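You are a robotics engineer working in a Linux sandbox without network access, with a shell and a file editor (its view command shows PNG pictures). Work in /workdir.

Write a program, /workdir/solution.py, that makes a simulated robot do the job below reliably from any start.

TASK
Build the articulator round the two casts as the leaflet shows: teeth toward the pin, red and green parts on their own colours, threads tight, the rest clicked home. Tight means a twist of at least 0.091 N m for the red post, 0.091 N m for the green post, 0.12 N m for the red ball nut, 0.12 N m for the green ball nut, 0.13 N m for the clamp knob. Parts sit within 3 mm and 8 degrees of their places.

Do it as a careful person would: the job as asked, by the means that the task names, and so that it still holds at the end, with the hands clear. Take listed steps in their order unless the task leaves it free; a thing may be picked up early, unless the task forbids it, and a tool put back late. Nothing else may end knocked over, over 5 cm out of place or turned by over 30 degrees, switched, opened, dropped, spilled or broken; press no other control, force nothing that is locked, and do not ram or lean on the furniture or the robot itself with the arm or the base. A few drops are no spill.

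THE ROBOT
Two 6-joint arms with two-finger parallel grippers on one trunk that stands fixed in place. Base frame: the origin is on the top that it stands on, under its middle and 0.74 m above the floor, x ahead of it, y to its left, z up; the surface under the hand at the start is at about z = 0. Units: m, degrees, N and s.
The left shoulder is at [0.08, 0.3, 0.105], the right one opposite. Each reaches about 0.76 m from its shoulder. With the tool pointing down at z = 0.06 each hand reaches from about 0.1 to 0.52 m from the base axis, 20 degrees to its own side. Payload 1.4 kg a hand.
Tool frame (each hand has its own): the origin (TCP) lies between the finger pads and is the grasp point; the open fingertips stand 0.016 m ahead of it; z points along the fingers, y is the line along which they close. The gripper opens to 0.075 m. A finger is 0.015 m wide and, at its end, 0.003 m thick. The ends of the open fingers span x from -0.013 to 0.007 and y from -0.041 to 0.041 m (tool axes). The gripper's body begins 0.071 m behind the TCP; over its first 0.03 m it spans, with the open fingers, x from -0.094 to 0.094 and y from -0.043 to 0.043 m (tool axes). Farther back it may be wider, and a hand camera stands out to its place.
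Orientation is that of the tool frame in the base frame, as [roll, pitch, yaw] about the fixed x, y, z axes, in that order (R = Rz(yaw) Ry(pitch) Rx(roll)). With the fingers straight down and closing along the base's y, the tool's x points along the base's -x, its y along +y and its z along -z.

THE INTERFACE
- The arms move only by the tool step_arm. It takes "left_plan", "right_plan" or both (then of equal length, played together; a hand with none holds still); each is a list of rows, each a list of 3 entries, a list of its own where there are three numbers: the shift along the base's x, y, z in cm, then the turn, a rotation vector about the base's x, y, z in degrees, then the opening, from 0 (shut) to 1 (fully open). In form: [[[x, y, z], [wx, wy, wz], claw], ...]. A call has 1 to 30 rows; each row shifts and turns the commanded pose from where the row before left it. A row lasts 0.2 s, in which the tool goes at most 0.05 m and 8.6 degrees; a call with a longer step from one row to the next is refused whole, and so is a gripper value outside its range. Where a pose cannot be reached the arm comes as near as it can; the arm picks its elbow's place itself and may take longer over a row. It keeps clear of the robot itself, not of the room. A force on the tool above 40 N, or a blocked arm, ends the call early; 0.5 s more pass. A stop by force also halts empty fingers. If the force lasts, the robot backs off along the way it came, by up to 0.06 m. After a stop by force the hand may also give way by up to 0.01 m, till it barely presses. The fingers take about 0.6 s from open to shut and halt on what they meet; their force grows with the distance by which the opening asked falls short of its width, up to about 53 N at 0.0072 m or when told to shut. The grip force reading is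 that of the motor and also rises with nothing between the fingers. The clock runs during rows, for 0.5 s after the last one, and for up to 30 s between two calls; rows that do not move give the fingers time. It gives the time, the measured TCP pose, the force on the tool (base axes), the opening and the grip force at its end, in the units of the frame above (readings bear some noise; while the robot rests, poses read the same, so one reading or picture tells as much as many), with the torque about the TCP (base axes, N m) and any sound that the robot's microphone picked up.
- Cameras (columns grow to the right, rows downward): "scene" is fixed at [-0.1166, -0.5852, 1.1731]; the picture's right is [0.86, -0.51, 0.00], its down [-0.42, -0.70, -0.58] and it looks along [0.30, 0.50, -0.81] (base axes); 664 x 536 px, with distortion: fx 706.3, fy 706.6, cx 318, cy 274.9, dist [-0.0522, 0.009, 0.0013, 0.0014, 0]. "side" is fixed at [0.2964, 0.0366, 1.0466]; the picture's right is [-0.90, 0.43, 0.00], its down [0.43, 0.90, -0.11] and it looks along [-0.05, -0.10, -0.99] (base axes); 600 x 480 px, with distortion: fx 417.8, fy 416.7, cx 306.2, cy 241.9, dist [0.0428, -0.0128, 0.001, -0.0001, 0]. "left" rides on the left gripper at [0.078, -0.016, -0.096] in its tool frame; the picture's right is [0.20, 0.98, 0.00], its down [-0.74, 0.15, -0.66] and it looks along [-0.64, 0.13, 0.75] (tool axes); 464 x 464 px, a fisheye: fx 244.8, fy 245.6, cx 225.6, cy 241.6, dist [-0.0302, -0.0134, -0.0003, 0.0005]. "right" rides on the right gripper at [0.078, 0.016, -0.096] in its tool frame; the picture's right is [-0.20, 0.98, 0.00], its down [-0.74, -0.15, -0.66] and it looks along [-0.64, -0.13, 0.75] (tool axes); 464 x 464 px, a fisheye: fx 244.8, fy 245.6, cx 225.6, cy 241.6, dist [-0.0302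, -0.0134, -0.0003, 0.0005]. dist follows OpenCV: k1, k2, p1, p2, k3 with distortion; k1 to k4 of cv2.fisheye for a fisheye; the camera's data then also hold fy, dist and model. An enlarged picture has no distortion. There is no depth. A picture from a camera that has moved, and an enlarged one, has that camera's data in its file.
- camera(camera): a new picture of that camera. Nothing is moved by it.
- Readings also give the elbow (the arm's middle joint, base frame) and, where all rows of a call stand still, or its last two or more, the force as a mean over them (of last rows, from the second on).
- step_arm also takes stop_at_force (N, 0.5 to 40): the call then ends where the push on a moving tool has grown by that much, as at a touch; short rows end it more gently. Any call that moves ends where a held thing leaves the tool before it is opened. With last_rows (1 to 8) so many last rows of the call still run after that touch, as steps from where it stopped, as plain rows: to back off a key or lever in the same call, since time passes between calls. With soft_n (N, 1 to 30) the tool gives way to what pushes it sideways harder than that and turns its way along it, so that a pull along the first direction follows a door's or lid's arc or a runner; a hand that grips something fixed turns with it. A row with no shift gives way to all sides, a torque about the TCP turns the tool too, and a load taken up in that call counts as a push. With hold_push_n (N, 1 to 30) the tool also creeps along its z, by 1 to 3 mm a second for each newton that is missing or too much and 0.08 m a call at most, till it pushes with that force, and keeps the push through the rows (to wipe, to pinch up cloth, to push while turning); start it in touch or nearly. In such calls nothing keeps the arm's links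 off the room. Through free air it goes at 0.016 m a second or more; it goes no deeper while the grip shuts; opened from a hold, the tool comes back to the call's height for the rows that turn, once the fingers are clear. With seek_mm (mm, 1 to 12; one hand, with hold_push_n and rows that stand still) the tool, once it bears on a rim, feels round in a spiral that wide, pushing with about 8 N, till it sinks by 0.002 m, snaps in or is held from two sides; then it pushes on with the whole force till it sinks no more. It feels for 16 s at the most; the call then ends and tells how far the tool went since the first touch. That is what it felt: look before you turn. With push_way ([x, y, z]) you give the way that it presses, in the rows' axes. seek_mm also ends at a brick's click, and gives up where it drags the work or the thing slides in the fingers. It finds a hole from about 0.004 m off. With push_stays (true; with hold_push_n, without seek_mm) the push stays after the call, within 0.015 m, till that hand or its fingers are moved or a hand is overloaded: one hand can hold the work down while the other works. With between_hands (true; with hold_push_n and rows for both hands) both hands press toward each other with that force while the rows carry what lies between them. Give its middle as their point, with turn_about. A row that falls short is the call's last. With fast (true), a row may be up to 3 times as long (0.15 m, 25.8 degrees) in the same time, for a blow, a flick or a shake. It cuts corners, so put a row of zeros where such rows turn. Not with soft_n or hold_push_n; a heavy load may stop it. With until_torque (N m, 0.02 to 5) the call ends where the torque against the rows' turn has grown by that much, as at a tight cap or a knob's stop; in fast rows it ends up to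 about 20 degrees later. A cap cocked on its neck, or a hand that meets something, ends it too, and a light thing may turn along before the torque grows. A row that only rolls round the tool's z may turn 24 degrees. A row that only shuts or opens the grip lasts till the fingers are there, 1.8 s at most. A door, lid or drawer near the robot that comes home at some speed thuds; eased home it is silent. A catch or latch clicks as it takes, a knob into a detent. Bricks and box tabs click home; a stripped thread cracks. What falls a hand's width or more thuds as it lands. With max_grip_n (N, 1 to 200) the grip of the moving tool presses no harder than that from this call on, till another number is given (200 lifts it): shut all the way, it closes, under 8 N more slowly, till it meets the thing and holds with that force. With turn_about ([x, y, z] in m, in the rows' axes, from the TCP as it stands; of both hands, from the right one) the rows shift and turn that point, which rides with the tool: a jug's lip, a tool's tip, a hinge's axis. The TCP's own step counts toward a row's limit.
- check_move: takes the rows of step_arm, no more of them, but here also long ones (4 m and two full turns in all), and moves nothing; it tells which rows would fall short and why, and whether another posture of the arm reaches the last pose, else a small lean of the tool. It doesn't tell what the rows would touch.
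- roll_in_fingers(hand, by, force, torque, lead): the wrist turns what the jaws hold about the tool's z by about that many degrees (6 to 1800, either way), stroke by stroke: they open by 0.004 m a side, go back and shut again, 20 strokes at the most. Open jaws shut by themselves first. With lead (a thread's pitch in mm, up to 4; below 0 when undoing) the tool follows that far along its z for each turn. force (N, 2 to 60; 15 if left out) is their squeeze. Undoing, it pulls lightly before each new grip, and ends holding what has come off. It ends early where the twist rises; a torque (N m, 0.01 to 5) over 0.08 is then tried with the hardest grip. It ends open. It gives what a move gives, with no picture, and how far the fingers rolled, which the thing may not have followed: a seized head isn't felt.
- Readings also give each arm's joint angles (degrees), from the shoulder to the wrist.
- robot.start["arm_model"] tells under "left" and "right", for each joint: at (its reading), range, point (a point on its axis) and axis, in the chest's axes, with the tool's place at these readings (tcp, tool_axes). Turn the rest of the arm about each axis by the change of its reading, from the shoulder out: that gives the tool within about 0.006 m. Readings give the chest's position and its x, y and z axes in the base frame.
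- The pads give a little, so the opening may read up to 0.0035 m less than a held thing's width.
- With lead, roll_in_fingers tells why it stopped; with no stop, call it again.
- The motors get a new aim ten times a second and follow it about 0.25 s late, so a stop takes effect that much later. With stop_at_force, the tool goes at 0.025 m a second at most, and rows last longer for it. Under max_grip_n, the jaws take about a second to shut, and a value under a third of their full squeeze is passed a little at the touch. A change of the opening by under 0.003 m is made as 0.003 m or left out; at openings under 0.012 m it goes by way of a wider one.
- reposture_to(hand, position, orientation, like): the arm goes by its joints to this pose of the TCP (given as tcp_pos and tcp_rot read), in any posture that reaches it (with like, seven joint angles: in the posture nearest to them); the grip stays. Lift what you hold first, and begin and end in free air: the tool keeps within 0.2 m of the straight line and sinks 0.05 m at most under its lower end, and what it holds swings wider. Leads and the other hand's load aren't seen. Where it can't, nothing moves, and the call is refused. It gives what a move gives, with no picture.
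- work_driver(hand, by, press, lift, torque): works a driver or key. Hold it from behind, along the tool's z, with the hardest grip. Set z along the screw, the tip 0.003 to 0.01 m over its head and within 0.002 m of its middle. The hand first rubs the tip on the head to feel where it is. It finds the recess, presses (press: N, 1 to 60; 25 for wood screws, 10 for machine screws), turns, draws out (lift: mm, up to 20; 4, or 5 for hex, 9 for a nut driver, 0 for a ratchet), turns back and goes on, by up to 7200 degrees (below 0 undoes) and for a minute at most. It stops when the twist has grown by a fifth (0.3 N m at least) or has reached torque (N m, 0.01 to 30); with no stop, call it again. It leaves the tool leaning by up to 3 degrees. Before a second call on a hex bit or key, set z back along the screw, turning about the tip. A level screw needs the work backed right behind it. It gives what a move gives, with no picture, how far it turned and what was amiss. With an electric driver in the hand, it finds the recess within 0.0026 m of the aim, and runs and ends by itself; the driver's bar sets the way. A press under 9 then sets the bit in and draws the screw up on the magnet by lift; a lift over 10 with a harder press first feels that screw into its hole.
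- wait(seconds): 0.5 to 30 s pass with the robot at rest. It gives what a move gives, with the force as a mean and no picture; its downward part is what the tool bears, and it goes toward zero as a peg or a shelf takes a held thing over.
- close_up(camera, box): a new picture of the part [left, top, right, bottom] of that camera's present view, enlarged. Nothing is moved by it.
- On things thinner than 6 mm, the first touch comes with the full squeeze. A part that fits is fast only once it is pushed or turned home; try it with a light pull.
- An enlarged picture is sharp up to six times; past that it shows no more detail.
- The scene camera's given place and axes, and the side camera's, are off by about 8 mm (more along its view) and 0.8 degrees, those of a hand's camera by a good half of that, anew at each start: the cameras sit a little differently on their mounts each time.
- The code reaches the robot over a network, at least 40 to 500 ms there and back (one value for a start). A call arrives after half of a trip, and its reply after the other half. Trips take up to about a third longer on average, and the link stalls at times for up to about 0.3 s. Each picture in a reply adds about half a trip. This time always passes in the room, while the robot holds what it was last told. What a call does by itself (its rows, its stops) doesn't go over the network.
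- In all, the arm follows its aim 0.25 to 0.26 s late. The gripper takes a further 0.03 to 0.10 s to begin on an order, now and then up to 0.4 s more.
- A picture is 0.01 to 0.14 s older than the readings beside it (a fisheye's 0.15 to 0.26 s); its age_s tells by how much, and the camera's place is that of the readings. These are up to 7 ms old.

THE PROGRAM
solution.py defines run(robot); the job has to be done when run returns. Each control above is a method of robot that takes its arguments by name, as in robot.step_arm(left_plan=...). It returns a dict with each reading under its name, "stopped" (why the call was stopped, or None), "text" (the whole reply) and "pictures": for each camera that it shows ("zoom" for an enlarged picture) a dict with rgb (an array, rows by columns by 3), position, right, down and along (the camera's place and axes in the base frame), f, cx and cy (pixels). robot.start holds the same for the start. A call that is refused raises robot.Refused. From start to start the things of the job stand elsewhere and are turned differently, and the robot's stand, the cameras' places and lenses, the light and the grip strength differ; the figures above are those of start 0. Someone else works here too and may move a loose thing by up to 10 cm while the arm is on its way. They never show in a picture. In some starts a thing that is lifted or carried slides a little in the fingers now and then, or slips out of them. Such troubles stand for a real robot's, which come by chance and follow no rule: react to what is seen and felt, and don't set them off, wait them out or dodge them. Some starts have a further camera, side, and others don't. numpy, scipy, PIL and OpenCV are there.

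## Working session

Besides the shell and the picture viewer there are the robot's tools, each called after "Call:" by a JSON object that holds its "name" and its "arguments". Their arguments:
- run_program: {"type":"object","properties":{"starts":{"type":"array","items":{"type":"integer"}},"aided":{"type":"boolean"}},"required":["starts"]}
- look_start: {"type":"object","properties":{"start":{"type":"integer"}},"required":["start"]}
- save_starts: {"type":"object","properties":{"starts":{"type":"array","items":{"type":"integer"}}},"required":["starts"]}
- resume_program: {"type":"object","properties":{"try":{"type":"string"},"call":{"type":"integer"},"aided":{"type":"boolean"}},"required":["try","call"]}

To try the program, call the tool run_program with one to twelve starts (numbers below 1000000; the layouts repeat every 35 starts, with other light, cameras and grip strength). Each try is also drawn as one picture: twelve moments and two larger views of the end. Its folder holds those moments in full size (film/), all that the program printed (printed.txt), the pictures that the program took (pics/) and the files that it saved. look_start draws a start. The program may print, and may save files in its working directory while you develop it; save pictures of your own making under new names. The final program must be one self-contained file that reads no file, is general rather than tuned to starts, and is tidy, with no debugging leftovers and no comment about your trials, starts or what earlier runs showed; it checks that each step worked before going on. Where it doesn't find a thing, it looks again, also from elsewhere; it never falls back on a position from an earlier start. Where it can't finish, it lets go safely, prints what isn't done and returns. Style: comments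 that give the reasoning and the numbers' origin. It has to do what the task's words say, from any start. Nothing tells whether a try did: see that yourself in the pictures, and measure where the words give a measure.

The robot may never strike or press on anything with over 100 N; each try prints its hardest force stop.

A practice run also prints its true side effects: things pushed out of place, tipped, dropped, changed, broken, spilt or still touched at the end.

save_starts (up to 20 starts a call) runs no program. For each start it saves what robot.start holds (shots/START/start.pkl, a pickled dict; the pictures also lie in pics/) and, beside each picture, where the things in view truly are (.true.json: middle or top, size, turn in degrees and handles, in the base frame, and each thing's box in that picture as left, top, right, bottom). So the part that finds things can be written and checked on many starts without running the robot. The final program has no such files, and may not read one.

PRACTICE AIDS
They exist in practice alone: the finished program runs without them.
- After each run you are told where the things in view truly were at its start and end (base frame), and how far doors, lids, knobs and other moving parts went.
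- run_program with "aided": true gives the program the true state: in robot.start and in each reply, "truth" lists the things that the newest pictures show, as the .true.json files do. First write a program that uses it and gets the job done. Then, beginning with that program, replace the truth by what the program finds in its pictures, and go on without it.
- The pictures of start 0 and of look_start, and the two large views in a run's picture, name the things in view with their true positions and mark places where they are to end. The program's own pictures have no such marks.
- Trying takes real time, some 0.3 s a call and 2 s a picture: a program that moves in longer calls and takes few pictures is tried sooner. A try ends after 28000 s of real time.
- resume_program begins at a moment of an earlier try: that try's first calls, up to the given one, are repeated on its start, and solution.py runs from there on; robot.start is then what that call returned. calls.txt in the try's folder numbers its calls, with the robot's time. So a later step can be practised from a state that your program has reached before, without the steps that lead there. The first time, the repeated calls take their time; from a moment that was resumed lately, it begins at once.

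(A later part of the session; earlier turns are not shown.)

View /workdir/tmp/leaf.png

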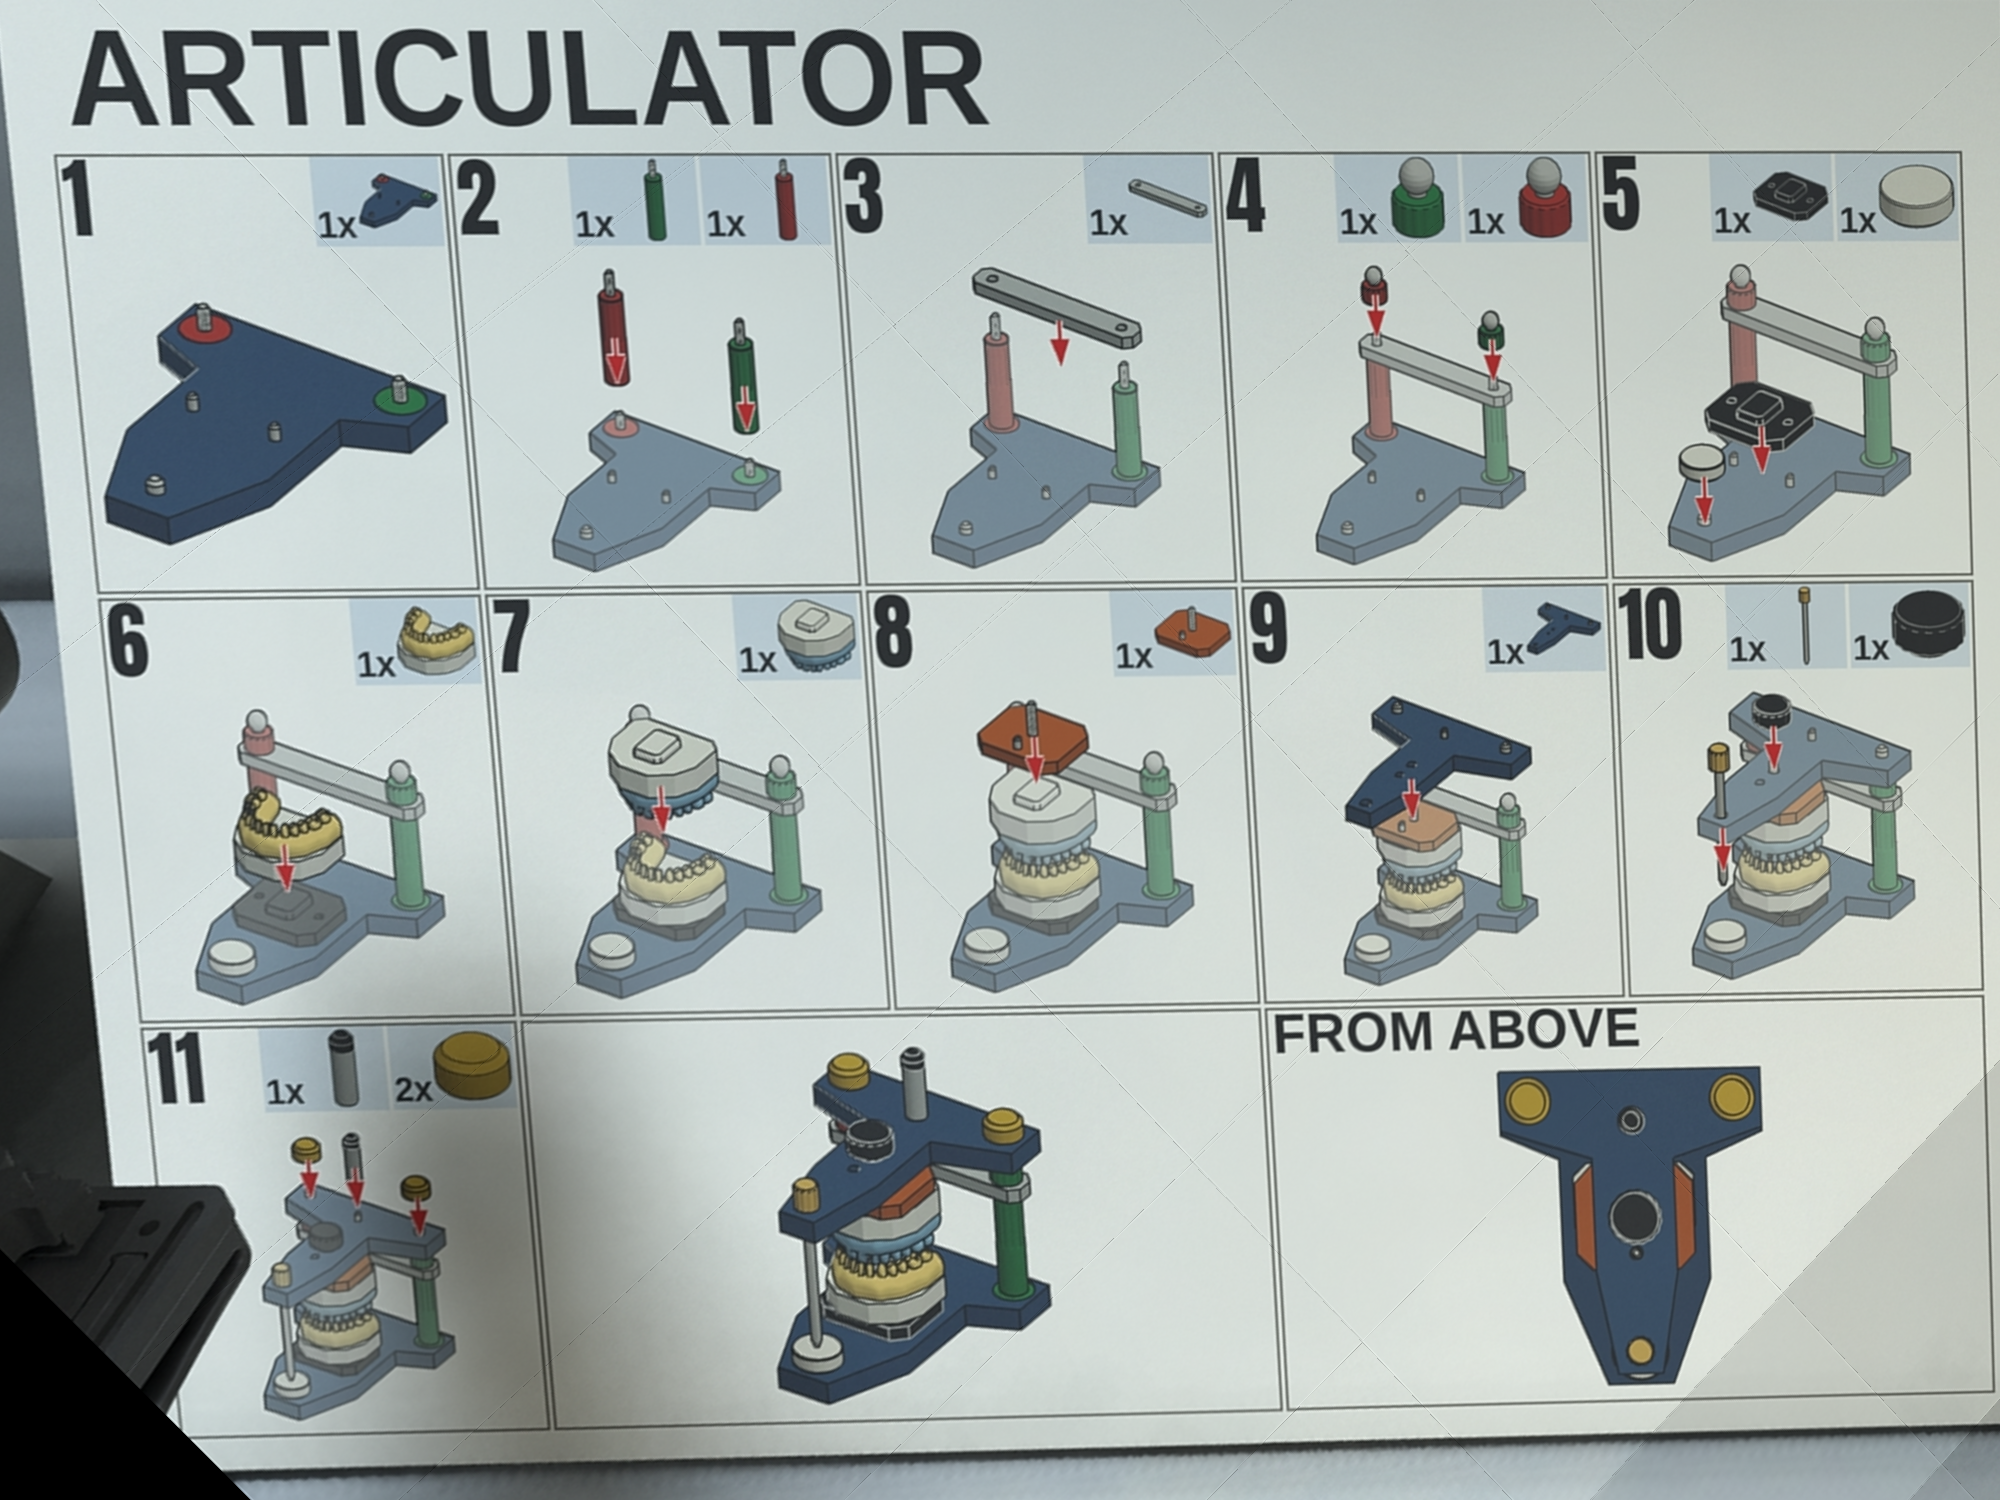

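View /workdir/tmp/parts.png

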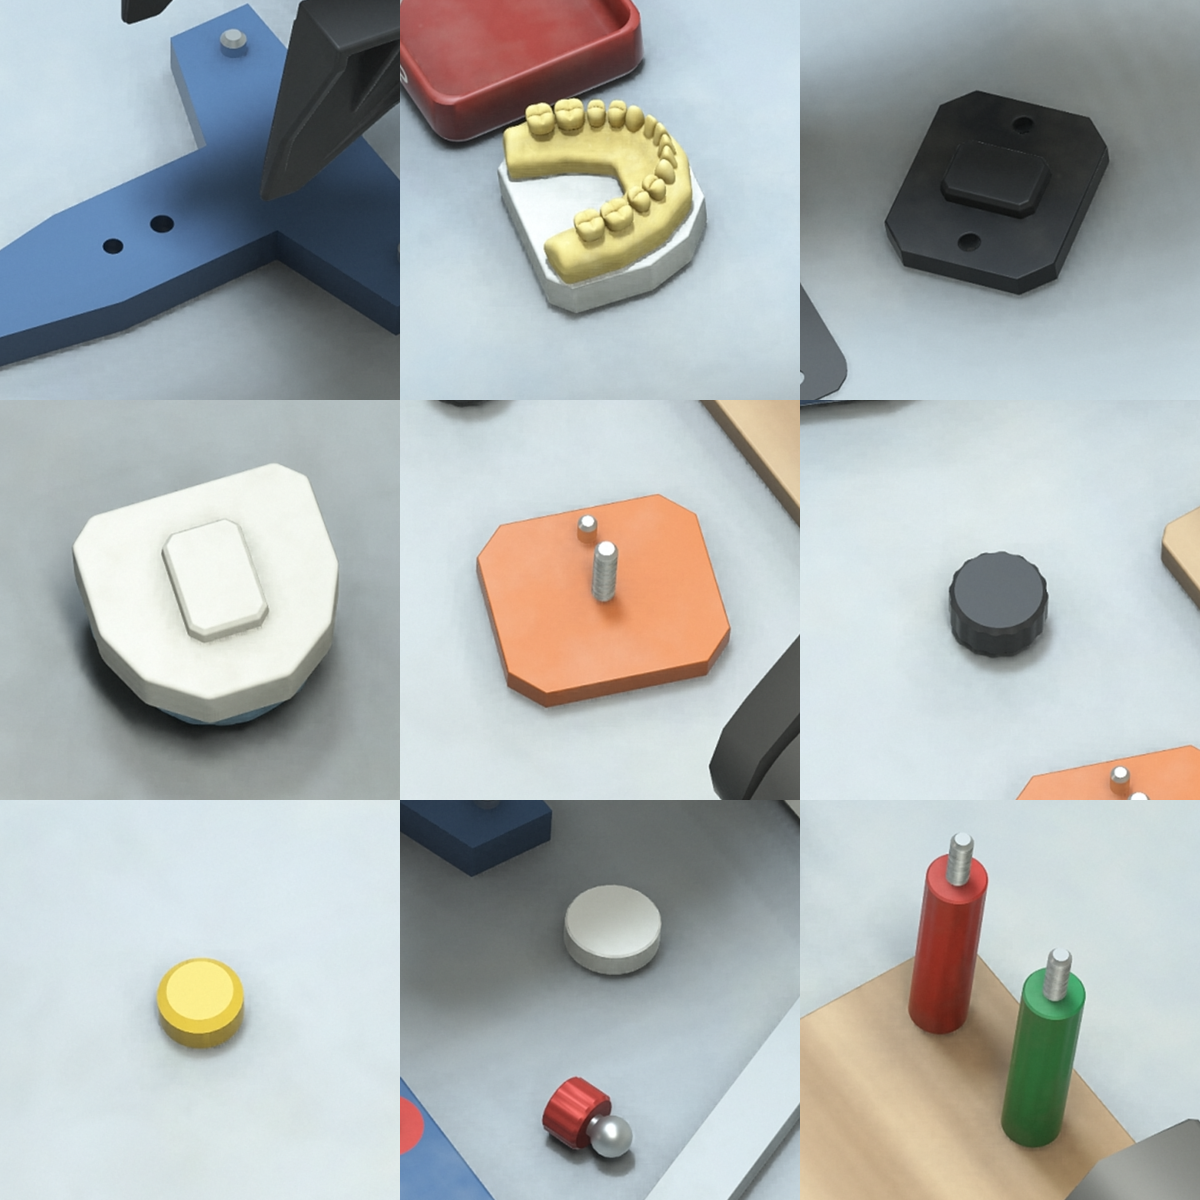

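```bash
cd /workdir; cat > dev/lay.py <<'EOF'
import json,glob,collections,numpy as np
rows=collections.defaultdict(list)
for s in range(35):
    th={}
    for f in glob.glob(f'shots/{s}/pics/*.true.json'):
        for t in json.load(open(f))['things']:
            th[(t['name'],tuple(t['centre']))]=t
    for (n,c),t in th.items(): rows[n].append((s,c,t['yaw'],t['tilt'],t['size'],t['foot_top_z']))
for n,v in rows.items():
    print(n,len(v),set(tuple(x[4]) for x in v))
    print('   '+' '.join(f"{x[0]}:({x[1][0]*1000:.0f},{x[1][1]*1000:.0f},{x[1][2]*1000:.0f}|{x[2]:.0f}"+(f",T{x[3]}" if x[3] else '')+')' for x in v))
EOF
python3 dev/lay.py
```

```text
lower articulator frame 35 {(0.128, 0.15, 0.027)}
   0:(300,130,14|-90) 1:(182,37,14|-154) 2:(286,50,14|-89) 3:(300,-270,14|-90) 4:(271,-75,14|-93) 5:(300,130,14|-90) 6:(313,-267,14|-91) 7:(287,219,14|-92) 8:(281,135,14|-90) 9:(276,30,14|-91) 10:(276,24,14|86) 11:(310,-80,14|-84) 12:(277,239,14|-89) 13:(330,238,14|-93) 14:(273,127,14|-92) 15:(300,-70,14|-90) 16:(259,140,14|-91) 17:(250,30,14|-90) 18:(329,-79,14|-87) 19:(253,-261,14|-79) 20:(218,-23,14|-98) 21:(285,-73,14|-89) 22:(309,132,14|-87) 23:(250,126,14|-4) 24:(210,77,14|-102) 25:(300,230,14|-90) 26:(302,132,14|-101) 27:(339,30,14|-94) 28:(300,30,14|-90) 29:(300,-70,14|-90) 30:(303,222,14|-87) 31:(265,-19,14|-91) 32:(300,-270,14|-90) 33:(308,-13,14|93) 34:(258,22,14|-91)
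black mounting plate 35 {(0.058, 0.05, 0.013)}
   0:(155,236,7|43) 1:(165,193,7|-86) 2:(254,195,7|-19) 3:(290,-57,7|-69) 4:(116,-41,7|-7) 5:(231,249,7|-72) 6:(306,-140,7|47) 7:(158,287,7|108) 8:(79,129,7|-104) 9:(288,186,7|-156) 10:(130,46,7|10) 11:(212,137,7|6) 12:(213,359,7|-104) 13:(90,497,7|142) 14:(169,314,7|-57) 15:(85,162,7|161) 16:(300,22,7|-104) 17:(107,120,7|-125) 18:(88,100,7|161) 19:(217,-126,7|79) 20:(148,153,7|148) 21:(215,120,7|168) 22:(206,256,7|-119) 23:(196,252,7|89) 24:(54,137,7|94) 25:(168,290,7|103) 26:(387,452,7|-61) 27:(94,160,7|177) 28:(112,104,7|166) 29:(202,87,7|35) 30:(230,431,7|-69) 31:(103,42,7|-139) 32:(72,-113,7|69) 33:(102,10,7|-84) 34:(139,85,7|96)
yellow lower cast 35 {(0.059, 0.054, 0.033)}
   0:(260,365,17|82) 1:(341,373,17|-164) 2:(159,162,17|-87) 3:(66,-127,17|-172) 4:(108,105,17|94) 5:(176,359,17|-92) 6:(120,-160,17|-56) 7:(112,438,17|41) 8:(234,336,17|-5) 9:(175,160,17|138) 10:(182,268,17|-78) 11:(88,136,17|16) 12:(148,449,17|-50) 13:(177,389,17|60) 14:(270,329,17|-153) 15:(114,14,17|48) 16:(154,301,17|-98) 17:(351,331,17|59) 18:(258,70,17|177) 19:(94,-123,17|-52) 20:(-14,152,17|-15) 21:(90,105,17|78) 22:(159,403,17|111) 23:(295,277,17|-159) 24:(185,206,17|166) 25:(155,473,17|69) 26:(154,338,17|-96) 27:(167,70,17|-166) 28:(172,261,17|21) 29:(132,171,17|178) 30:(143,442,17|-80) 31:(192,207,17|-5) 32:(124,12,17|-109) 33:(13,121,17|-131) 34:(256,229,17|-10)
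blue upper cast 35 {(0.059, 0.054, 0.042)}
   0:(120,-125,21|-12) 1:(215,-142,21|-105) 2:(132,-39,21|34) 3:(281,-447,21|52) 4:(266,-284,21|-42) 5:(292,-99,21|-100) 6:(276,-497,21|62) 7:(142,79,21|5) 8:(135,-136,21|-22) 9:(135,58,21|-170) 10:(264,-240,21|162) 11:(285,-221,21|-173) 12:(249,28,21|-95) 13:(183,91,21|101) 14:(118,28,21|-68) 15:(293,-343,21|-102) 16:(302,-107,21|-88) 17:(221,-251,21|-118) 18:(144,-171,21|-90) 19:(284,-461,21|-140) 20:(240,-185,21|109) 21:(156,-155,21|4) 22:(82,-81,21|62) 23:(142,-51,21|2) 24:(112,-111,21|178) 25:(277,-9,21|-178) 26:(575,-190,21|155) 27:(563,-303,21|103) 28:(159,-215,21|-145) 29:(270,-311,21|-149) 30:(95,91,21|154) 31:(56,-149,21|-40) 32:(271,-514,21|91) 33:(239,-258,21|-82) 34:(74,-126,21|131)
orange mounting plate 35 {(0.058, 0.05, 0.03)}
   0:(259,-59,15|162) 1:(33,-125,15|-180) 2:(210,-150,15|92) 3:(146,-409,15|168) 4:(270,-194,15|-95) 5:(142,4,15|80) 6:(185,-289,15|68) 7:(276,50,15|-45) 8:(219,7,15|-152) 9:(235,-93,15|-125) 10:(95,-156,15|166) 11:(207,-242,15|-82) 12:(157,123,15|-158) 13:(286,107,15|-118) 14:(242,-21,15|-85) 15:(168,-145,15|-177) 16:(100,-35,15|-116) 17:(40,-151,15|-59) 18:(210,-265,15|-106) 19:(107,-457,15|-90) 20:(54,-137,15|156) 21:(166,-304,15|-23) 22:(255,-26,15|-90) 23:(241,-36,15|8) 24:(234,-71,15|69) 25:(89,106,15|49) 26:(219,4,15|-155) 27:(285,-263,15|-94) 28:(171,-74,15|49) 29:(277,-213,15|-154) 30:(180,138,15|2) 31:(415,-277,15|170) 32:(199,-418,15|-88) 33:(84,-84,15|-63) 34:(270,-105,15|40)
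cross bar 35 {(0.124, 0.02, 0.008)}
   0:(450,133,4|-153) 1:(437,7,4|-90) 2:(470,32,4|96) 3:(482,-296,4|67) 4:(435,-71,4|-162) 5:(448,137,4|-113) 6:(459,-294,4|137) 7:(415,217,4|-93) 8:(452,122,4|-60) 9:(476,-47,4|83) 10:(387,5,4|-89) 11:(459,-12,4|-46) 12:(413,266,4|-85) 13:(461,271,4|-113) 14:(449,86,4|18) 15:(458,-8,4|-160) 16:(426,164,4|35) 17:(392,47,4|-49) 18:(463,-65,4|90) 19:(442,-306,4|-9) 20:(405,-60,4|-12) 21:(437,-81,4|-92) 22:(488,-37,4|97) 23:(453,62,4|-174) 24:(444,-130,4|88) 25:(491,243,4|86) 26:(427,116,4|-87) 27:(470,55,4|113) 28:(482,-174,4|90) 29:(456,-46,4|136) 30:(449,280,4|106) 31:(407,7,4|-97) 32:(453,-331,4|-3) 33:(424,-193,4|82) 34:(419,34,4|35)
upper articulator frame 35 {(0.128, 0.145, 0.02)}
   0:(392,321,10|-89) 1:(346,246,10|-92) 2:(403,200,10|-90) 3:(426,-123,10|96) 4:(386,108,10|-90) 5:(372,319,10|-85) 6:(403,-2,10|-2) 7:(393,402,10|-93) 8:(359,298,10|-178) 9:(414,181,10|-89) 10:(373,212,10|-96) 11:(402,200,10|-1) 12:(365,427,10|89) 13:(391,413,10|-89) 14:(415,282,10|-91) 15:(377,117,10|-94) 16:(403,300,10|-90) 17:(305,196,10|-97) 18:(387,80,10|-91) 19:(393,-82,10|-89) 20:(337,158,10|-6) 21:(366,103,10|-150) 22:(361,318,10|-93) 23:(433,270,10|-92) 24:(328,239,10|-87) 25:(375,395,10|-84) 26:(403,300,10|-90) 27:(392,202,10|-88) 28:(375,215,10|-98) 29:(398,113,10|-92) 30:(397,445,10|-90) 31:(328,174,10|-95) 32:(373,-93,10|-82) 33:(344,153,10|-94) 34:(403,200,10|-90)
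guide pin 35 {(0.014, 0.014, 0.103)}
   0:(387,-166,61|-88) 1:(365,-220,61|-92) 2:(406,-233,61|-88) 3:(414,-554,61|-90) 4:(414,-354,61|-90) 5:(411,-156,61|-92) 6:(421,-565,61|-94) 7:(414,-54,61|-90) 8:(414,-154,61|-90) 9:(408,-243,61|-94,T2) 10:(407,-268,61|-91) 11:(414,-354,61|-90) 12:(419,-64,61|-103) 13:(414,-54,61|-90) 14:(414,-154,61|-90) 15:(414,-354,61|-90) 16:(414,-154,61|-90) 17:(364,-254,61|-90) 18:(397,-364,61|-96) 19:(414,-554,61|-90) 20:(364,-304,61|-90) 21:(414,-354,61|-90) 22:(414,-154,61|-90) 23:(407,-159,61|-88) 24:(364,-204,61|-90) 25:(392,-53,61|-94) 26:(414,-154,61|-90) 27:(398,-258,61|-93) 28:(417,-243,61|-92,T3) 29:(420,-352,61|-93) 30:(396,-62,61|-91) 31:(339,-316,61|-88) 32:(414,-554,61|-90) 33:(363,-321,61|-92) 34:(418,-262,61|-87,T2)
pin table 35 {(0.028, 0.028, 0.01)}
   0:(461,216,5|112) 1:(308,46,5|-176) 2:(488,-23,11|-130,T42) 3:(59,-468,5|-50) 4:(170,-332,5|2) 5:(479,-210,5|-36) 6:(558,-615,5|-176) 7:(474,9,5|-3) 8:(471,43,5|-129) 9:(402,72,5|171) 10:(472,-2,5|-6) 11:(456,13,10|14,T31) 12:(491,405,5|-45) 13:(161,-21,5|69) 14:(434,159,5|-174) 15:(212,-314,5|-162) 16:(218,-54,5|104) 17:(413,-230,5|143) 18:(456,-25,13|-54) 19:(270,-85,5|70) 20:(393,-31,5|-119) 21:(480,-231,5|149) 22:(444,-105,10|-68,T28) 23:(232,-117,5|52) 24:(361,120,5|156) 25:(437,272,5|-177) 26:(292,-57,5|18) 27:(240,168,5|94) 28:(204,129,5|46) 29:(496,-149,5|-147) 30:(569,-29,5|59) 31:(169,-144,5|-172) 32:(134,-256,5|-23) 33:(484,-341,5|-97) 34:(583,-227,5|-80)
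red post 35 {(0.016, 0.016, 0.079)}
   0:(381,2,50|-88) 1:(372,-52,50|-92) 2:(400,-65,50|-88) 3:(414,-386,50|-90) 4:(414,-186,50|-90) 5:(416,12,50|-92) 6:(431,-397,50|-94) 7:(414,114,50|-90) 8:(414,14,50|-90) 9:(418,-76,50|-93) 10:(408,-100,50|-91) 11:(414,-186,50|-90) 12:(457,100,50|-103) 13:(414,114,50|-90) 14:(414,14,50|-90) 15:(414,-186,50|-90) 16:(414,14,50|-90) 17:(364,-86,50|-90) 18:(415,-197,50|-96) 19:(414,-386,50|-90) 20:(364,-136,50|-90) 21:(414,-186,50|-90) 22:(414,14,50|-90) 23:(401,8,50|-88) 24:(364,-36,50|-90) 25:(404,115,50|-94) 26:(414,14,50|-90) 27:(406,-91,50|-93) 28:(416,-76,50|-89) 29:(429,-184,50|-93) 30:(399,106,50|-91) 31:(333,-148,50|-88) 32:(414,-386,50|-90) 33:(369,-153,50|-92) 34:(417,-92,50|-90)
green post 35 {(0.016, 0.016, 0.079)}
   0:(382,-40,50|-88) 1:(370,-94,50|-92) 2:(402,-107,50|-88) 3:(414,-428,50|-90) 4:(414,-228,50|-90) 5:(415,-30,50|-92) 6:(429,-439,50|-94) 7:(414,72,50|-90) 8:(414,-28,50|-90) 9:(416,-118,50|-93) 10:(408,-142,50|-91) 11:(414,-228,50|-90) 12:(447,59,50|-103) 13:(414,72,50|-90) 14:(414,-28,50|-90) 15:(414,-228,50|-90) 16:(414,-28,50|-90) 17:(364,-128,50|-90) 18:(410,-238,50|-96) 19:(414,-428,50|-90) 20:(364,-178,50|-90) 21:(414,-228,50|-90) 22:(414,-28,50|-90) 23:(402,-34,50|-88) 24:(364,-78,50|-90) 25:(401,73,50|-94) 26:(414,-28,50|-90) 27:(404,-132,50|-93) 28:(416,-118,50|-89) 29:(426,-226,50|-93) 30:(398,64,50|-91) 31:(334,-190,50|-88) 32:(414,-428,50|-90) 33:(367,-195,50|-92) 34:(417,-134,50|-90)
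red ball nut 35 {(0.018, 0.018, 0.024)}
   0:(416,155,9|-72,T90) 1:(298,148,9|-89,T90) 2:(294,-258,9|173,T90) 3:(454,-281,8|171,T108) 4:(472,-312,9|19,T90) 5:(445,42,9|-75,T90) 6:(446,-339,9|161,T90) 7:(389,211,12|152) 8:(372,-112,19|123,T90) 9:(245,-251,9|-1,T90) 10:(202,-240,9|94,T90) 11:(466,-251,9|94,T90) 12:(324,124,9|-44,T90) 13:(202,194,9|178,T90) 14:(373,-75,19|165,T90) 15:(201,29,9|104,T90) 16:(466,-108,9|-12,T90) 17:(408,-322,9|148,T90) 18:(165,32,9|-81,T90) 19:(499,-319,17|77,T90) 20:(459,-264,9|139,T90) 21:(281,-364,9|168,T90) 22:(447,51,9|174,T90) 23:(494,60,17|66,T90) 24:(435,-180,17|34,T90) 25:(215,122,9|-49,T90) 26:(493,179,9|115,T90) 27:(287,183,9|172,T90) 28:(509,-274,9|104,T90) 29:(377,-351,19|56,T90) 30:(285,74,9|129,T90) 31:(208,81,9|-119,T90) 32:(312,-378,9|151,T90) 33:(236,148,9|33,T90) 34:(293,-281,9|-95,T90)
green ball nut 35 {(0.018, 0.018, 0.024)}
   0:(452,-232,9|-77,T90) 1:(311,96,9|97,T90) 2:(497,-171,9|52,T90) 3:(404,-333,9|-159,T90) 4:(186,-210,9|168,T90) 5:(220,17,9|100,T90) 6:(249,-564,9|73,T90) 7:(211,-77,9|-126,T90) 8:(311,-89,9|98,T90) 9:(470,-216,9|63,T90) 10:(353,-126,19|28,T90) 11:(322,-327,9|-40,T90) 12:(498,311,9|-44,T90) 13:(495,214,9|149,T90) 14:(465,-87,9|-152,T90) 15:(314,-173,9|-133,T90) 16:(214,-181,9|-87,T90) 17:(428,-84,9|-86,T90) 18:(186,-72,9|52,T90) 19:(228,-587,9|-7,T90) 20:(436,-171,9|-177,T90) 21:(489,-370,9|-115,T90) 22:(491,-205,9|68,T90) 23:(410,174,9|25,T90) 24:(401,-129,9|164,T90) 25:(195,169,9|40,T90) 26:(471,-36,9|132,T90) 27:(242,-93,9|-65,T90) 28:(470,-200,12|-100,T72) 29:(190,-342,9|-155,T90) 30:(461,24,9|107,T90) 31:(383,30,8|179,T108) 32:(407,-349,9|-110,T90) 33:(164,-129,9|11,T90) 34:(469,-215,9|23,T90)
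clamp knob 35 {(0.026, 0.026, 0.014)}
   0:(266,20,7|85) 1:(174,175,16|-76,T6) 2:(500,-298,7|134) 3:(453,-318,10|66,T37) 4:(488,-140,7|69) 5:(109,-122,7|85) 6:(495,-561,7|-172) 7:(495,275,7|-168) 8:(445,150,15|23) 9:(355,-111,17|-33) 10:(484,-262,7|17) 11:(313,76,7|-84) 12:(419,252,15|-154) 13:(449,293,10|115,T33) 14:(299,-99,7|-180) 15:(428,-112,7|148) 16:(317,-34,7|82) 17:(129,44,7|-20) 18:(482,-293,7|116) 19:(416,-204,7|-164) 20:(151,-251,7|129) 21:(296,-221,7|171) 22:(134,104,7|-139) 23:(496,12,7|-68) 24:(164,-214,7|-1) 25:(454,136,7|61) 26:(429,-108,17|-6) 27:(196,-100,7|-56) 28:(426,-17,7|44) 29:(429,-132,7|-95) 30:(173,-3,7|-145) 31:(399,-365,7|-28) 32:(481,-492,7|112) 33:(170,26,7|47) 34:(470,-67,7|-12)
joint cap 70 {(0.022, 0.022, 0.011)}
   0:(311,-153,11|-154,T42) 0:(155,10,6|154) 1:(251,-221,6|105) 1:(134,-172,6|62) 2:(282,-114,6|36) 2:(490,-74,6|-121) 3:(473,-608,6|54) 3:(490,-436,6|45) 4:(482,-251,6|61) 4:(418,-128,6|-67) 5:(490,-7,6|-102) 5:(418,200,6|46) 6:(321,-551,6|-163,T180) 6:(102,-495,6|-171) 7:(391,13,16|-179) 7:(496,146,6|-38) 8:(471,-149,6|-100) 8:(319,-17,6|-55) 9:(309,-86,6|-171) 9:(350,-197,16|80) 10:(549,-222,6|-163) 10:(476,-92,6|68) 11:(569,-361,6|-178) 11:(488,-158,6|12) 12:(149,-74,6|124) 12:(64,124,6|-81) 13:(474,19,6|-101) 13:(297,36,6|-24) 14:(246,-98,6|51) 14:(187,-140,6|-77) 15:(475,-249,6|80) 15:(297,-217,6|-4) 16:(539,-198,6|43) 16:(481,-16,6|-100) 17:(227,-85,6|89) 17:(423,-139,6|104) 18:(164,-339,6|147) 18:(471,-380,6|69) 19:(498,-394,6|-14) 19:(476,-439,6|85) 20:(238,-259,6|161) 20:(406,-101,6|59) 21:(281,-295,6|87) 21:(453,-117,10|-125,T35) 22:(288,-94,6|-160) 22:(467,153,6|-98) 23:(417,109,6|12) 23:(362,110,6|83) 24:(444,16,6|173) 24:(217,-221,6|-85) 25:(91,5,6|-146) 25:(344,9,16|68) 26:(221,-67,6|136) 26:(127,-73,6|146) 27:(337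,-67,11|124,T47) 27:(465,-61,6|-36) 28:(247,-208,6|126) 28:(354,-80,16|37) 29:(490,-405,6|70) 29:(189,-244,6|134) 30:(488,91,6|-135) 30:(141,199,6|43) 31:(398,-147,6|116) 31:(312,-238,16|-127) 32:(268,-428,6|63) 32:(443,-274,6|-102) 33:(238,-119,6|8) 33:(370,-241,16|138) 34:(412,-231,16|-94) 34:(352,-87,16|-151)
```

```bash
cd /workdir; cat > dev/cam.py <<'EOF'
import numpy as np, cv2, json
def load(path):
    j=json.load(open(path[:-4]+'.json')); j['rgb']=cv2.imread(path)[...,::-1].copy()
    for k in ('position','right','down','along'): j[k]=np.array(j[k],float)
    return j
def project(c,P):
    P=np.asarray(P,float)-c['position']
    x=P@c['right'];y=P@c['down'];z=P@c['along']
    m=c.get('model')
    if m=='fisheye':
        r=np.hypot(x,y);th=np.arctan2(r,z);k=c['dist'];t2=th*th
        s=th*(1+t2*(k[0]+t2*(k[1]+t2*(k[2]+t2*k[3]))))/np.maximum(r,1e-9)
        u,v=x*s,y*s
    else:
        u,v=x/z,y/z
        if m=='radial':
            k1,k2,p1,p2,k3=c['dist'];r2=u*u+v*v;g=1+r2*(k1+r2*(k2+r2*k3))
            u,v=u*g+2*p1*u*v+p2*(r2+2*u*u),v*g+p1*(r2+2*v*v)+2*p2*u*v
    return np.stack([c['cx']+c['f']*u,c['cy']+c.get('fy',c['f'])*v],-1)
def ortho(c,x0,x1,y0,y1,res,z=0):
    xs=np.arange(x1,x0,-res);ys=np.arange(y1,y0,-res)
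    X,Y=np.meshgrid(xs,ys,indexing='ij')
    uv=project(c,np.stack([X,Y,np.full_like(X,z)],-1)).astype(np.float32)
    return cv2.remap(c['rgb'],uv[...,0],uv[...,1],cv2.INTER_CUBIC)
EOF
cat > dev/v1.py <<'EOF'
import sys; sys.path.insert(0,'dev')
from cam import *
for g in range(3):
    ims=[]
    for s in range(g*12,min(35,g*12+12)):
        c=load(f'shots/{s}/pics/000_scene.png'); im=c['rgb'][...,::-1].copy()
        im=cv2.resize(im,None,fx=0.75,fy=0.75,interpolation=cv2.INTER_AREA)
        im=cv2.resize(im,(498,402))
        cv2.putText(im,str(s),(5,25),0,0.9,(0,255,255),2); ims.append(im)
    while len(ims)<12: ims.append(ims[0]*0)
    cv2.imwrite(f'tmp/sc{g}.png',np.vstack([np.hstack(ims[i*4:i*4+4]) for i in range(3)]))
for s in range(35):
    a=load(f'shots/{s}/pics/000_scene.png');b=load(f'shots/{s}/pics/000_side.png');l=load(f'shots/{s}/pics/000_left.png')
    print(s,a['position'],a['f'],a['rgb'].shape[:2],'|',b['position'],b['f'],b['rgb'].shape[:2],'|',l['f'],l['cx'],l['cy'],l['rgb'].shape[:2])
EOF
python3 dev/v1.py
```

```text
0 [-0.1166 -0.5852  1.1731] 706.3 (536, 664) | [0.2964 0.0366 1.0466] 417.8 (480, 600) | 244.8 225.6 241.6 (464, 464)
1 [-0.2137  0.5897  0.706 ] 706.3 (536, 664) | [-0.07   -0.1213  0.9959] 550.8 (480, 600) | 244.8 225.6 241.6 (464, 464)
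2 [-0.262   0.4953  0.7717] 683.4 (536, 664) | [ 0.0623 -0.0836  1.0751] 434.2 (480, 600) | 244.8 225.6 241.6 (464, 464)
3 [-0.1662  0.5335  0.6789] 612.2 (536, 664) | [ 0.0806 -0.12    1.1285] 574.4 (480, 600) | 244.8 225.6 241.6 (464, 464)
4 [-0.1702  0.3502  0.8134] 649.2 (536, 664) | [-0.0324  0.0471  1.3468] 639.6 (480, 600) | 244.8 225.6 241.6 (464, 464)
5 [ 0.6043 -0.3402  0.8503] 543.9 (536, 664) | [ 0.0195 -0.0907  0.9888] 528.6 (480, 600) | 244.8 225.6 241.6 (464, 464)
6 [-0.1977  0.345   0.9045] 706.3 (536, 664) | [ 0.4629 -0.1287  1.1747] 600.3 (480, 600) | 244.8 225.6 241.6 (464, 464)
7 [-0.2857 -0.4929  0.605 ] 588.4 (536, 664) | [ 0.1281 -0.0619  1.0398] 537.3 (480, 600) | 244.8 225.6 241.6 (464, 464)
8 [-0.3086 -0.717   0.9209] 706.3 (536, 664) | [ 0.1129 -0.1467  0.9821] 428.0 (480, 600) | 244.8 225.6 241.6 (464, 464)
9 [0.6146 0.3614 0.8762] 636.6 (536, 664) | [0.0636 0.0074 1.0539] 482.2 (480, 600) | 244.8 225.6 241.6 (464, 464)
10 [-0.0164  0.5139  0.7948] 650.7 (536, 664) | [ 0.1271 -0.0476  1.0129] 479.8 (480, 600) | 244.8 225.6 241.6 (464, 464)
11 [0.0707 0.1944 1.021 ] 625.4 (536, 664) | [ 0.6159 -0.1649  1.0209] 522.8 (480, 600) | 244.8 225.6 241.6 (464, 464)
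12 [-0.0506 -0.3098  0.9007] 706.3 (536, 664) | [0.4336 0.0775 1.4048] 639.6 (480, 600) | 244.8 225.6 241.6 (464, 464)
13 [ 0.6018 -0.3665  0.8687] 706.3 (536, 664) | [-0.1836  0.1938  1.3809] 639.6 (480, 600) | 244.8 225.6 241.6 (464, 464)
14 [-0.3093 -0.5295  0.6103] 619.5 (536, 664) | [-0.133  -0.0289  0.9861] 639.6 (480, 600) | 244.8 225.6 241.6 (464, 464)
15 [0.0258 0.5115 0.747 ] 577.6 (536, 664) | [ 0.0594 -0.0682  0.9824] 603.1 (480, 600) | 244.8 225.6 241.6 (464, 464)
16 [-0.1112 -0.4514  0.789 ] 697.7 (536, 664) | [-0.0603 -0.0647  1.3463] 639.6 (480, 600) | 244.8 225.6 241.6 (464, 464)
17 [-0.1852  0.4115  0.8477] 650.4 (536, 664) | [-0.058  -0.1557  0.9927] 513.1 (480, 600) | 244.8 225.6 241.6 (464, 464)
18 [-0.1702  0.3888  0.8853] 666.2 (536, 664) | [0.4309 0.1868 1.0342] 633.5 (480, 600) | 244.8 225.6 241.6 (464, 464)
19 [-0.2283 -0.8171  0.6805] 706.3 (536, 664) | [-0.1059 -0.2271  1.4437] 639.6 (480, 600) | 244.8 225.6 241.6 (464, 464)
20 [-0.1693  0.6056  0.629 ] 627.2 (536, 664) | [ 0.0738 -0.0129  1.0207] 606.0 (480, 600) | 244.8 225.6 241.6 (464, 464)
21 [-0.2064  0.3758  0.8684] 682.1 (536, 664) | [ 0.3244 -0.0604  1.0861] 511.5 (480, 600) | 244.8 225.6 241.6 (464, 464)
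22 [ 0.5873 -0.2756  0.9122] 558.4 (536, 664) | [-0.0569 -0.271   1.3665] 639.6 (480, 600) | 244.8 225.6 241.6 (464, 464)
23 [-0.026  -0.4312  0.8884] 706.3 (536, 664) | [-0.068  -0.0177  1.3712] 639.6 (480, 600) | 244.8 225.6 241.6 (464, 464)
24 [ 0.0621 -0.1753  0.9909] 541.2 (536, 664) | [-0.0903  0.3594  1.2924] 639.6 (480, 600) | 244.8 225.6 241.6 (464, 464)
25 [-0.07   -0.3095  0.8973] 706.3 (536, 664) | [-0.233   0.1041  1.3225] 639.6 (480, 600) | 244.8 225.6 241.6 (464, 464)
26 [ 0.0413 -0.3183  0.9054] 627.9 (536, 664) | [0.2355 0.1152 1.4135] 639.6 (480, 600) | 244.8 225.6 241.6 (464, 464)
27 [-8.000e-04  4.526e-01  8.849e-01] 569.4 (536, 664) | [-0.1069 -0.0019  1.3639] 639.6 (480, 600) | 244.8 225.6 241.6 (464, 464)
28 [-0.2993  0.6661  1.0899] 706.3 (536, 664) | [-0.0089  0.1395  1.0298] 570.9 (480, 600) | 244.8 225.6 241.6 (464, 464)
29 [-0.1326  0.339   0.9178] 644.2 (536, 664) | [-0.0519 -0.2748  1.3962] 639.6 (480, 600) | 244.8 225.6 241.6 (464, 464)
30 [-0.258  -0.5103  1.1403] 706.3 (536, 664) | [-0.184   0.2601  1.3405] 639.6 (480, 600) | 244.8 225.6 241.6 (464, 464)
31 [-0.3921  0.6324  1.0943] 706.3 (536, 664) | [0.0358 0.1224 1.0657] 639.6 (480, 600) | 244.8 225.6 241.6 (464, 464)
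32 [-0.0505  0.4093  0.8477] 649.6 (536, 664) | [-0.1411 -0.0041  1.3875] 639.6 (480, 600) | 244.8 225.6 241.6 (464, 464)
33 [-0.2587  0.395   0.8388] 640.9 (536, 664) | [0.1764 0.0266 1.0902] 639.6 (480, 600) | 244.8 225.6 241.6 (464, 464)
34 [-0.2355  0.4169  0.8795] 607.7 (536, 664) | [-0.1489  0.0652  1.4061] 639.6 (480, 600) | 244.8 225.6 241.6 (464, 464)
```

View /workdir/tmp/sc0.png

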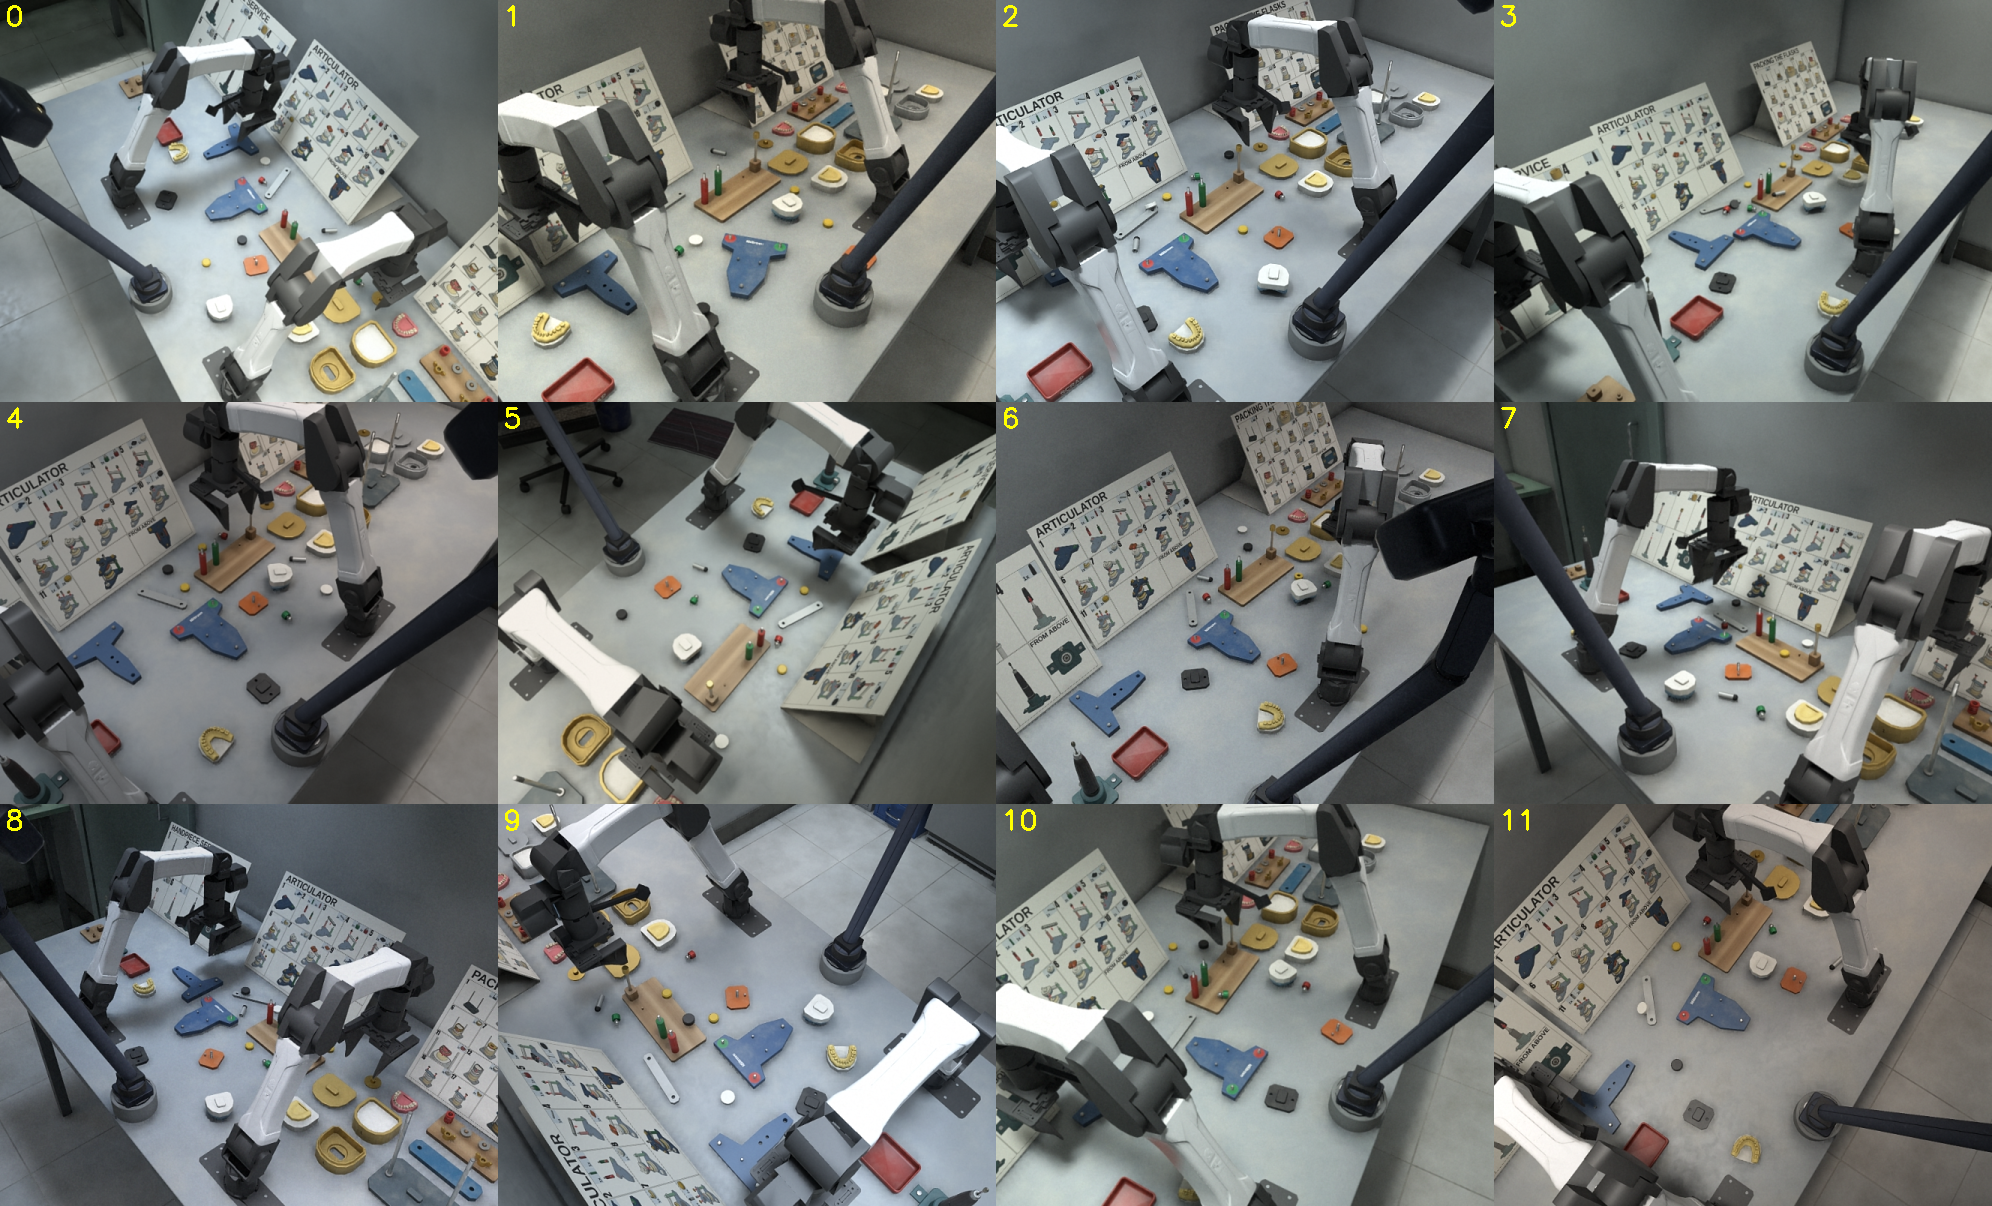

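```bash
cd /workdir; cat > solution.py <<'EOF'
import numpy as np, os, sys, time, pickle
from scipy.spatial.transform import Rotation as Ro
def run(robot):
    print(os.getcwd(), os.cpu_count(), os.path.exists('/workdir/dev/cam.py'), sys.version)
    print(robot.start.keys())
    def show(tag,r):
        print(tag, r['clock'], r['left_tcp_pos'], r['left_tcp_rot'], r['left_wrist_force'], r['left_gripper_width'], r['stopped'], list(r['pictures']), 'wall %.1f'%(time.time()-t0))
    t0=time.time()
    show('start',robot.start)
    r=robot.step_arm(left_plan=[[[0,0,2],[0,0,0],1]]*5); show('up10',r); print(r['text']); print(r.keys())
    for i in range(2):
        r=robot.step_arm(left_plan=[[[0,0,0],[0,0,0],1]]); show('zero',r)
    r=robot.step_arm(left_plan=[[[-2,-4,0],[0,0,0],1]]*5); show('x-10,y-20',r)
    for i in range(8):
        r=robot.step_arm(left_plan=[[[0.1,0,0],[0,0,0],1]]); show('x+1mm',r)
    for i in range(8):
        r=robot.step_arm(left_plan=[[[-0.1,0,0],[0,0,0],1]]); show('x-1mm',r)
    for i in range(6):
        r=robot.step_arm(left_plan=[[[0,0.1,0],[0,0,0],1]]); show('y+1mm',r)
    for i in range(6):
        r=robot.step_arm(left_plan=[[[0,0,-0.1],[0,0,0],1]]); show('z-1mm',r)
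    for i in range(6):
        r=robot.step_arm(left_plan=[[[0,0,0.1],[0,0,0],1]]); show('z+1mm',r)
    r=robot.check_move(left_plan=[[[0,-40,0],[0,0,0],1]]); print(r)
    r=robot.camera(camera='left'); print(r['text'],r.keys(),time.time()-t0)
    r=robot.close_up(camera='left',box=[60,60,400,400]); print(time.time()-t0)
    r=robot.close_up(camera='scene',box=[280,80,440,240]); print(time.time()-t0)
    r=robot.close_up(camera='side',box=[220,220,380,380]); print(time.time()-t0)
    r=robot.step_arm(left_plan=[[[0,0,0],[0,0,6],1]]*15); show('roll',r)
    r=robot.close_up(camera='scene',box=[280,80,440,240]); print(time.time()-t0)
    r=robot.step_arm(left_plan=[[[0,0,0],[0,0,0],0]]); show('shut',r)
    r=robot.close_up(camera='scene',box=[280,80,440,240]); print(time.time()-t0)
    r=robot.close_up(camera='left',box=[60,60,400,400]); print(time.time()-t0)
    r=robot.wait(seconds=1); print(r['text'])
EOF
```

```text
(no output)
```

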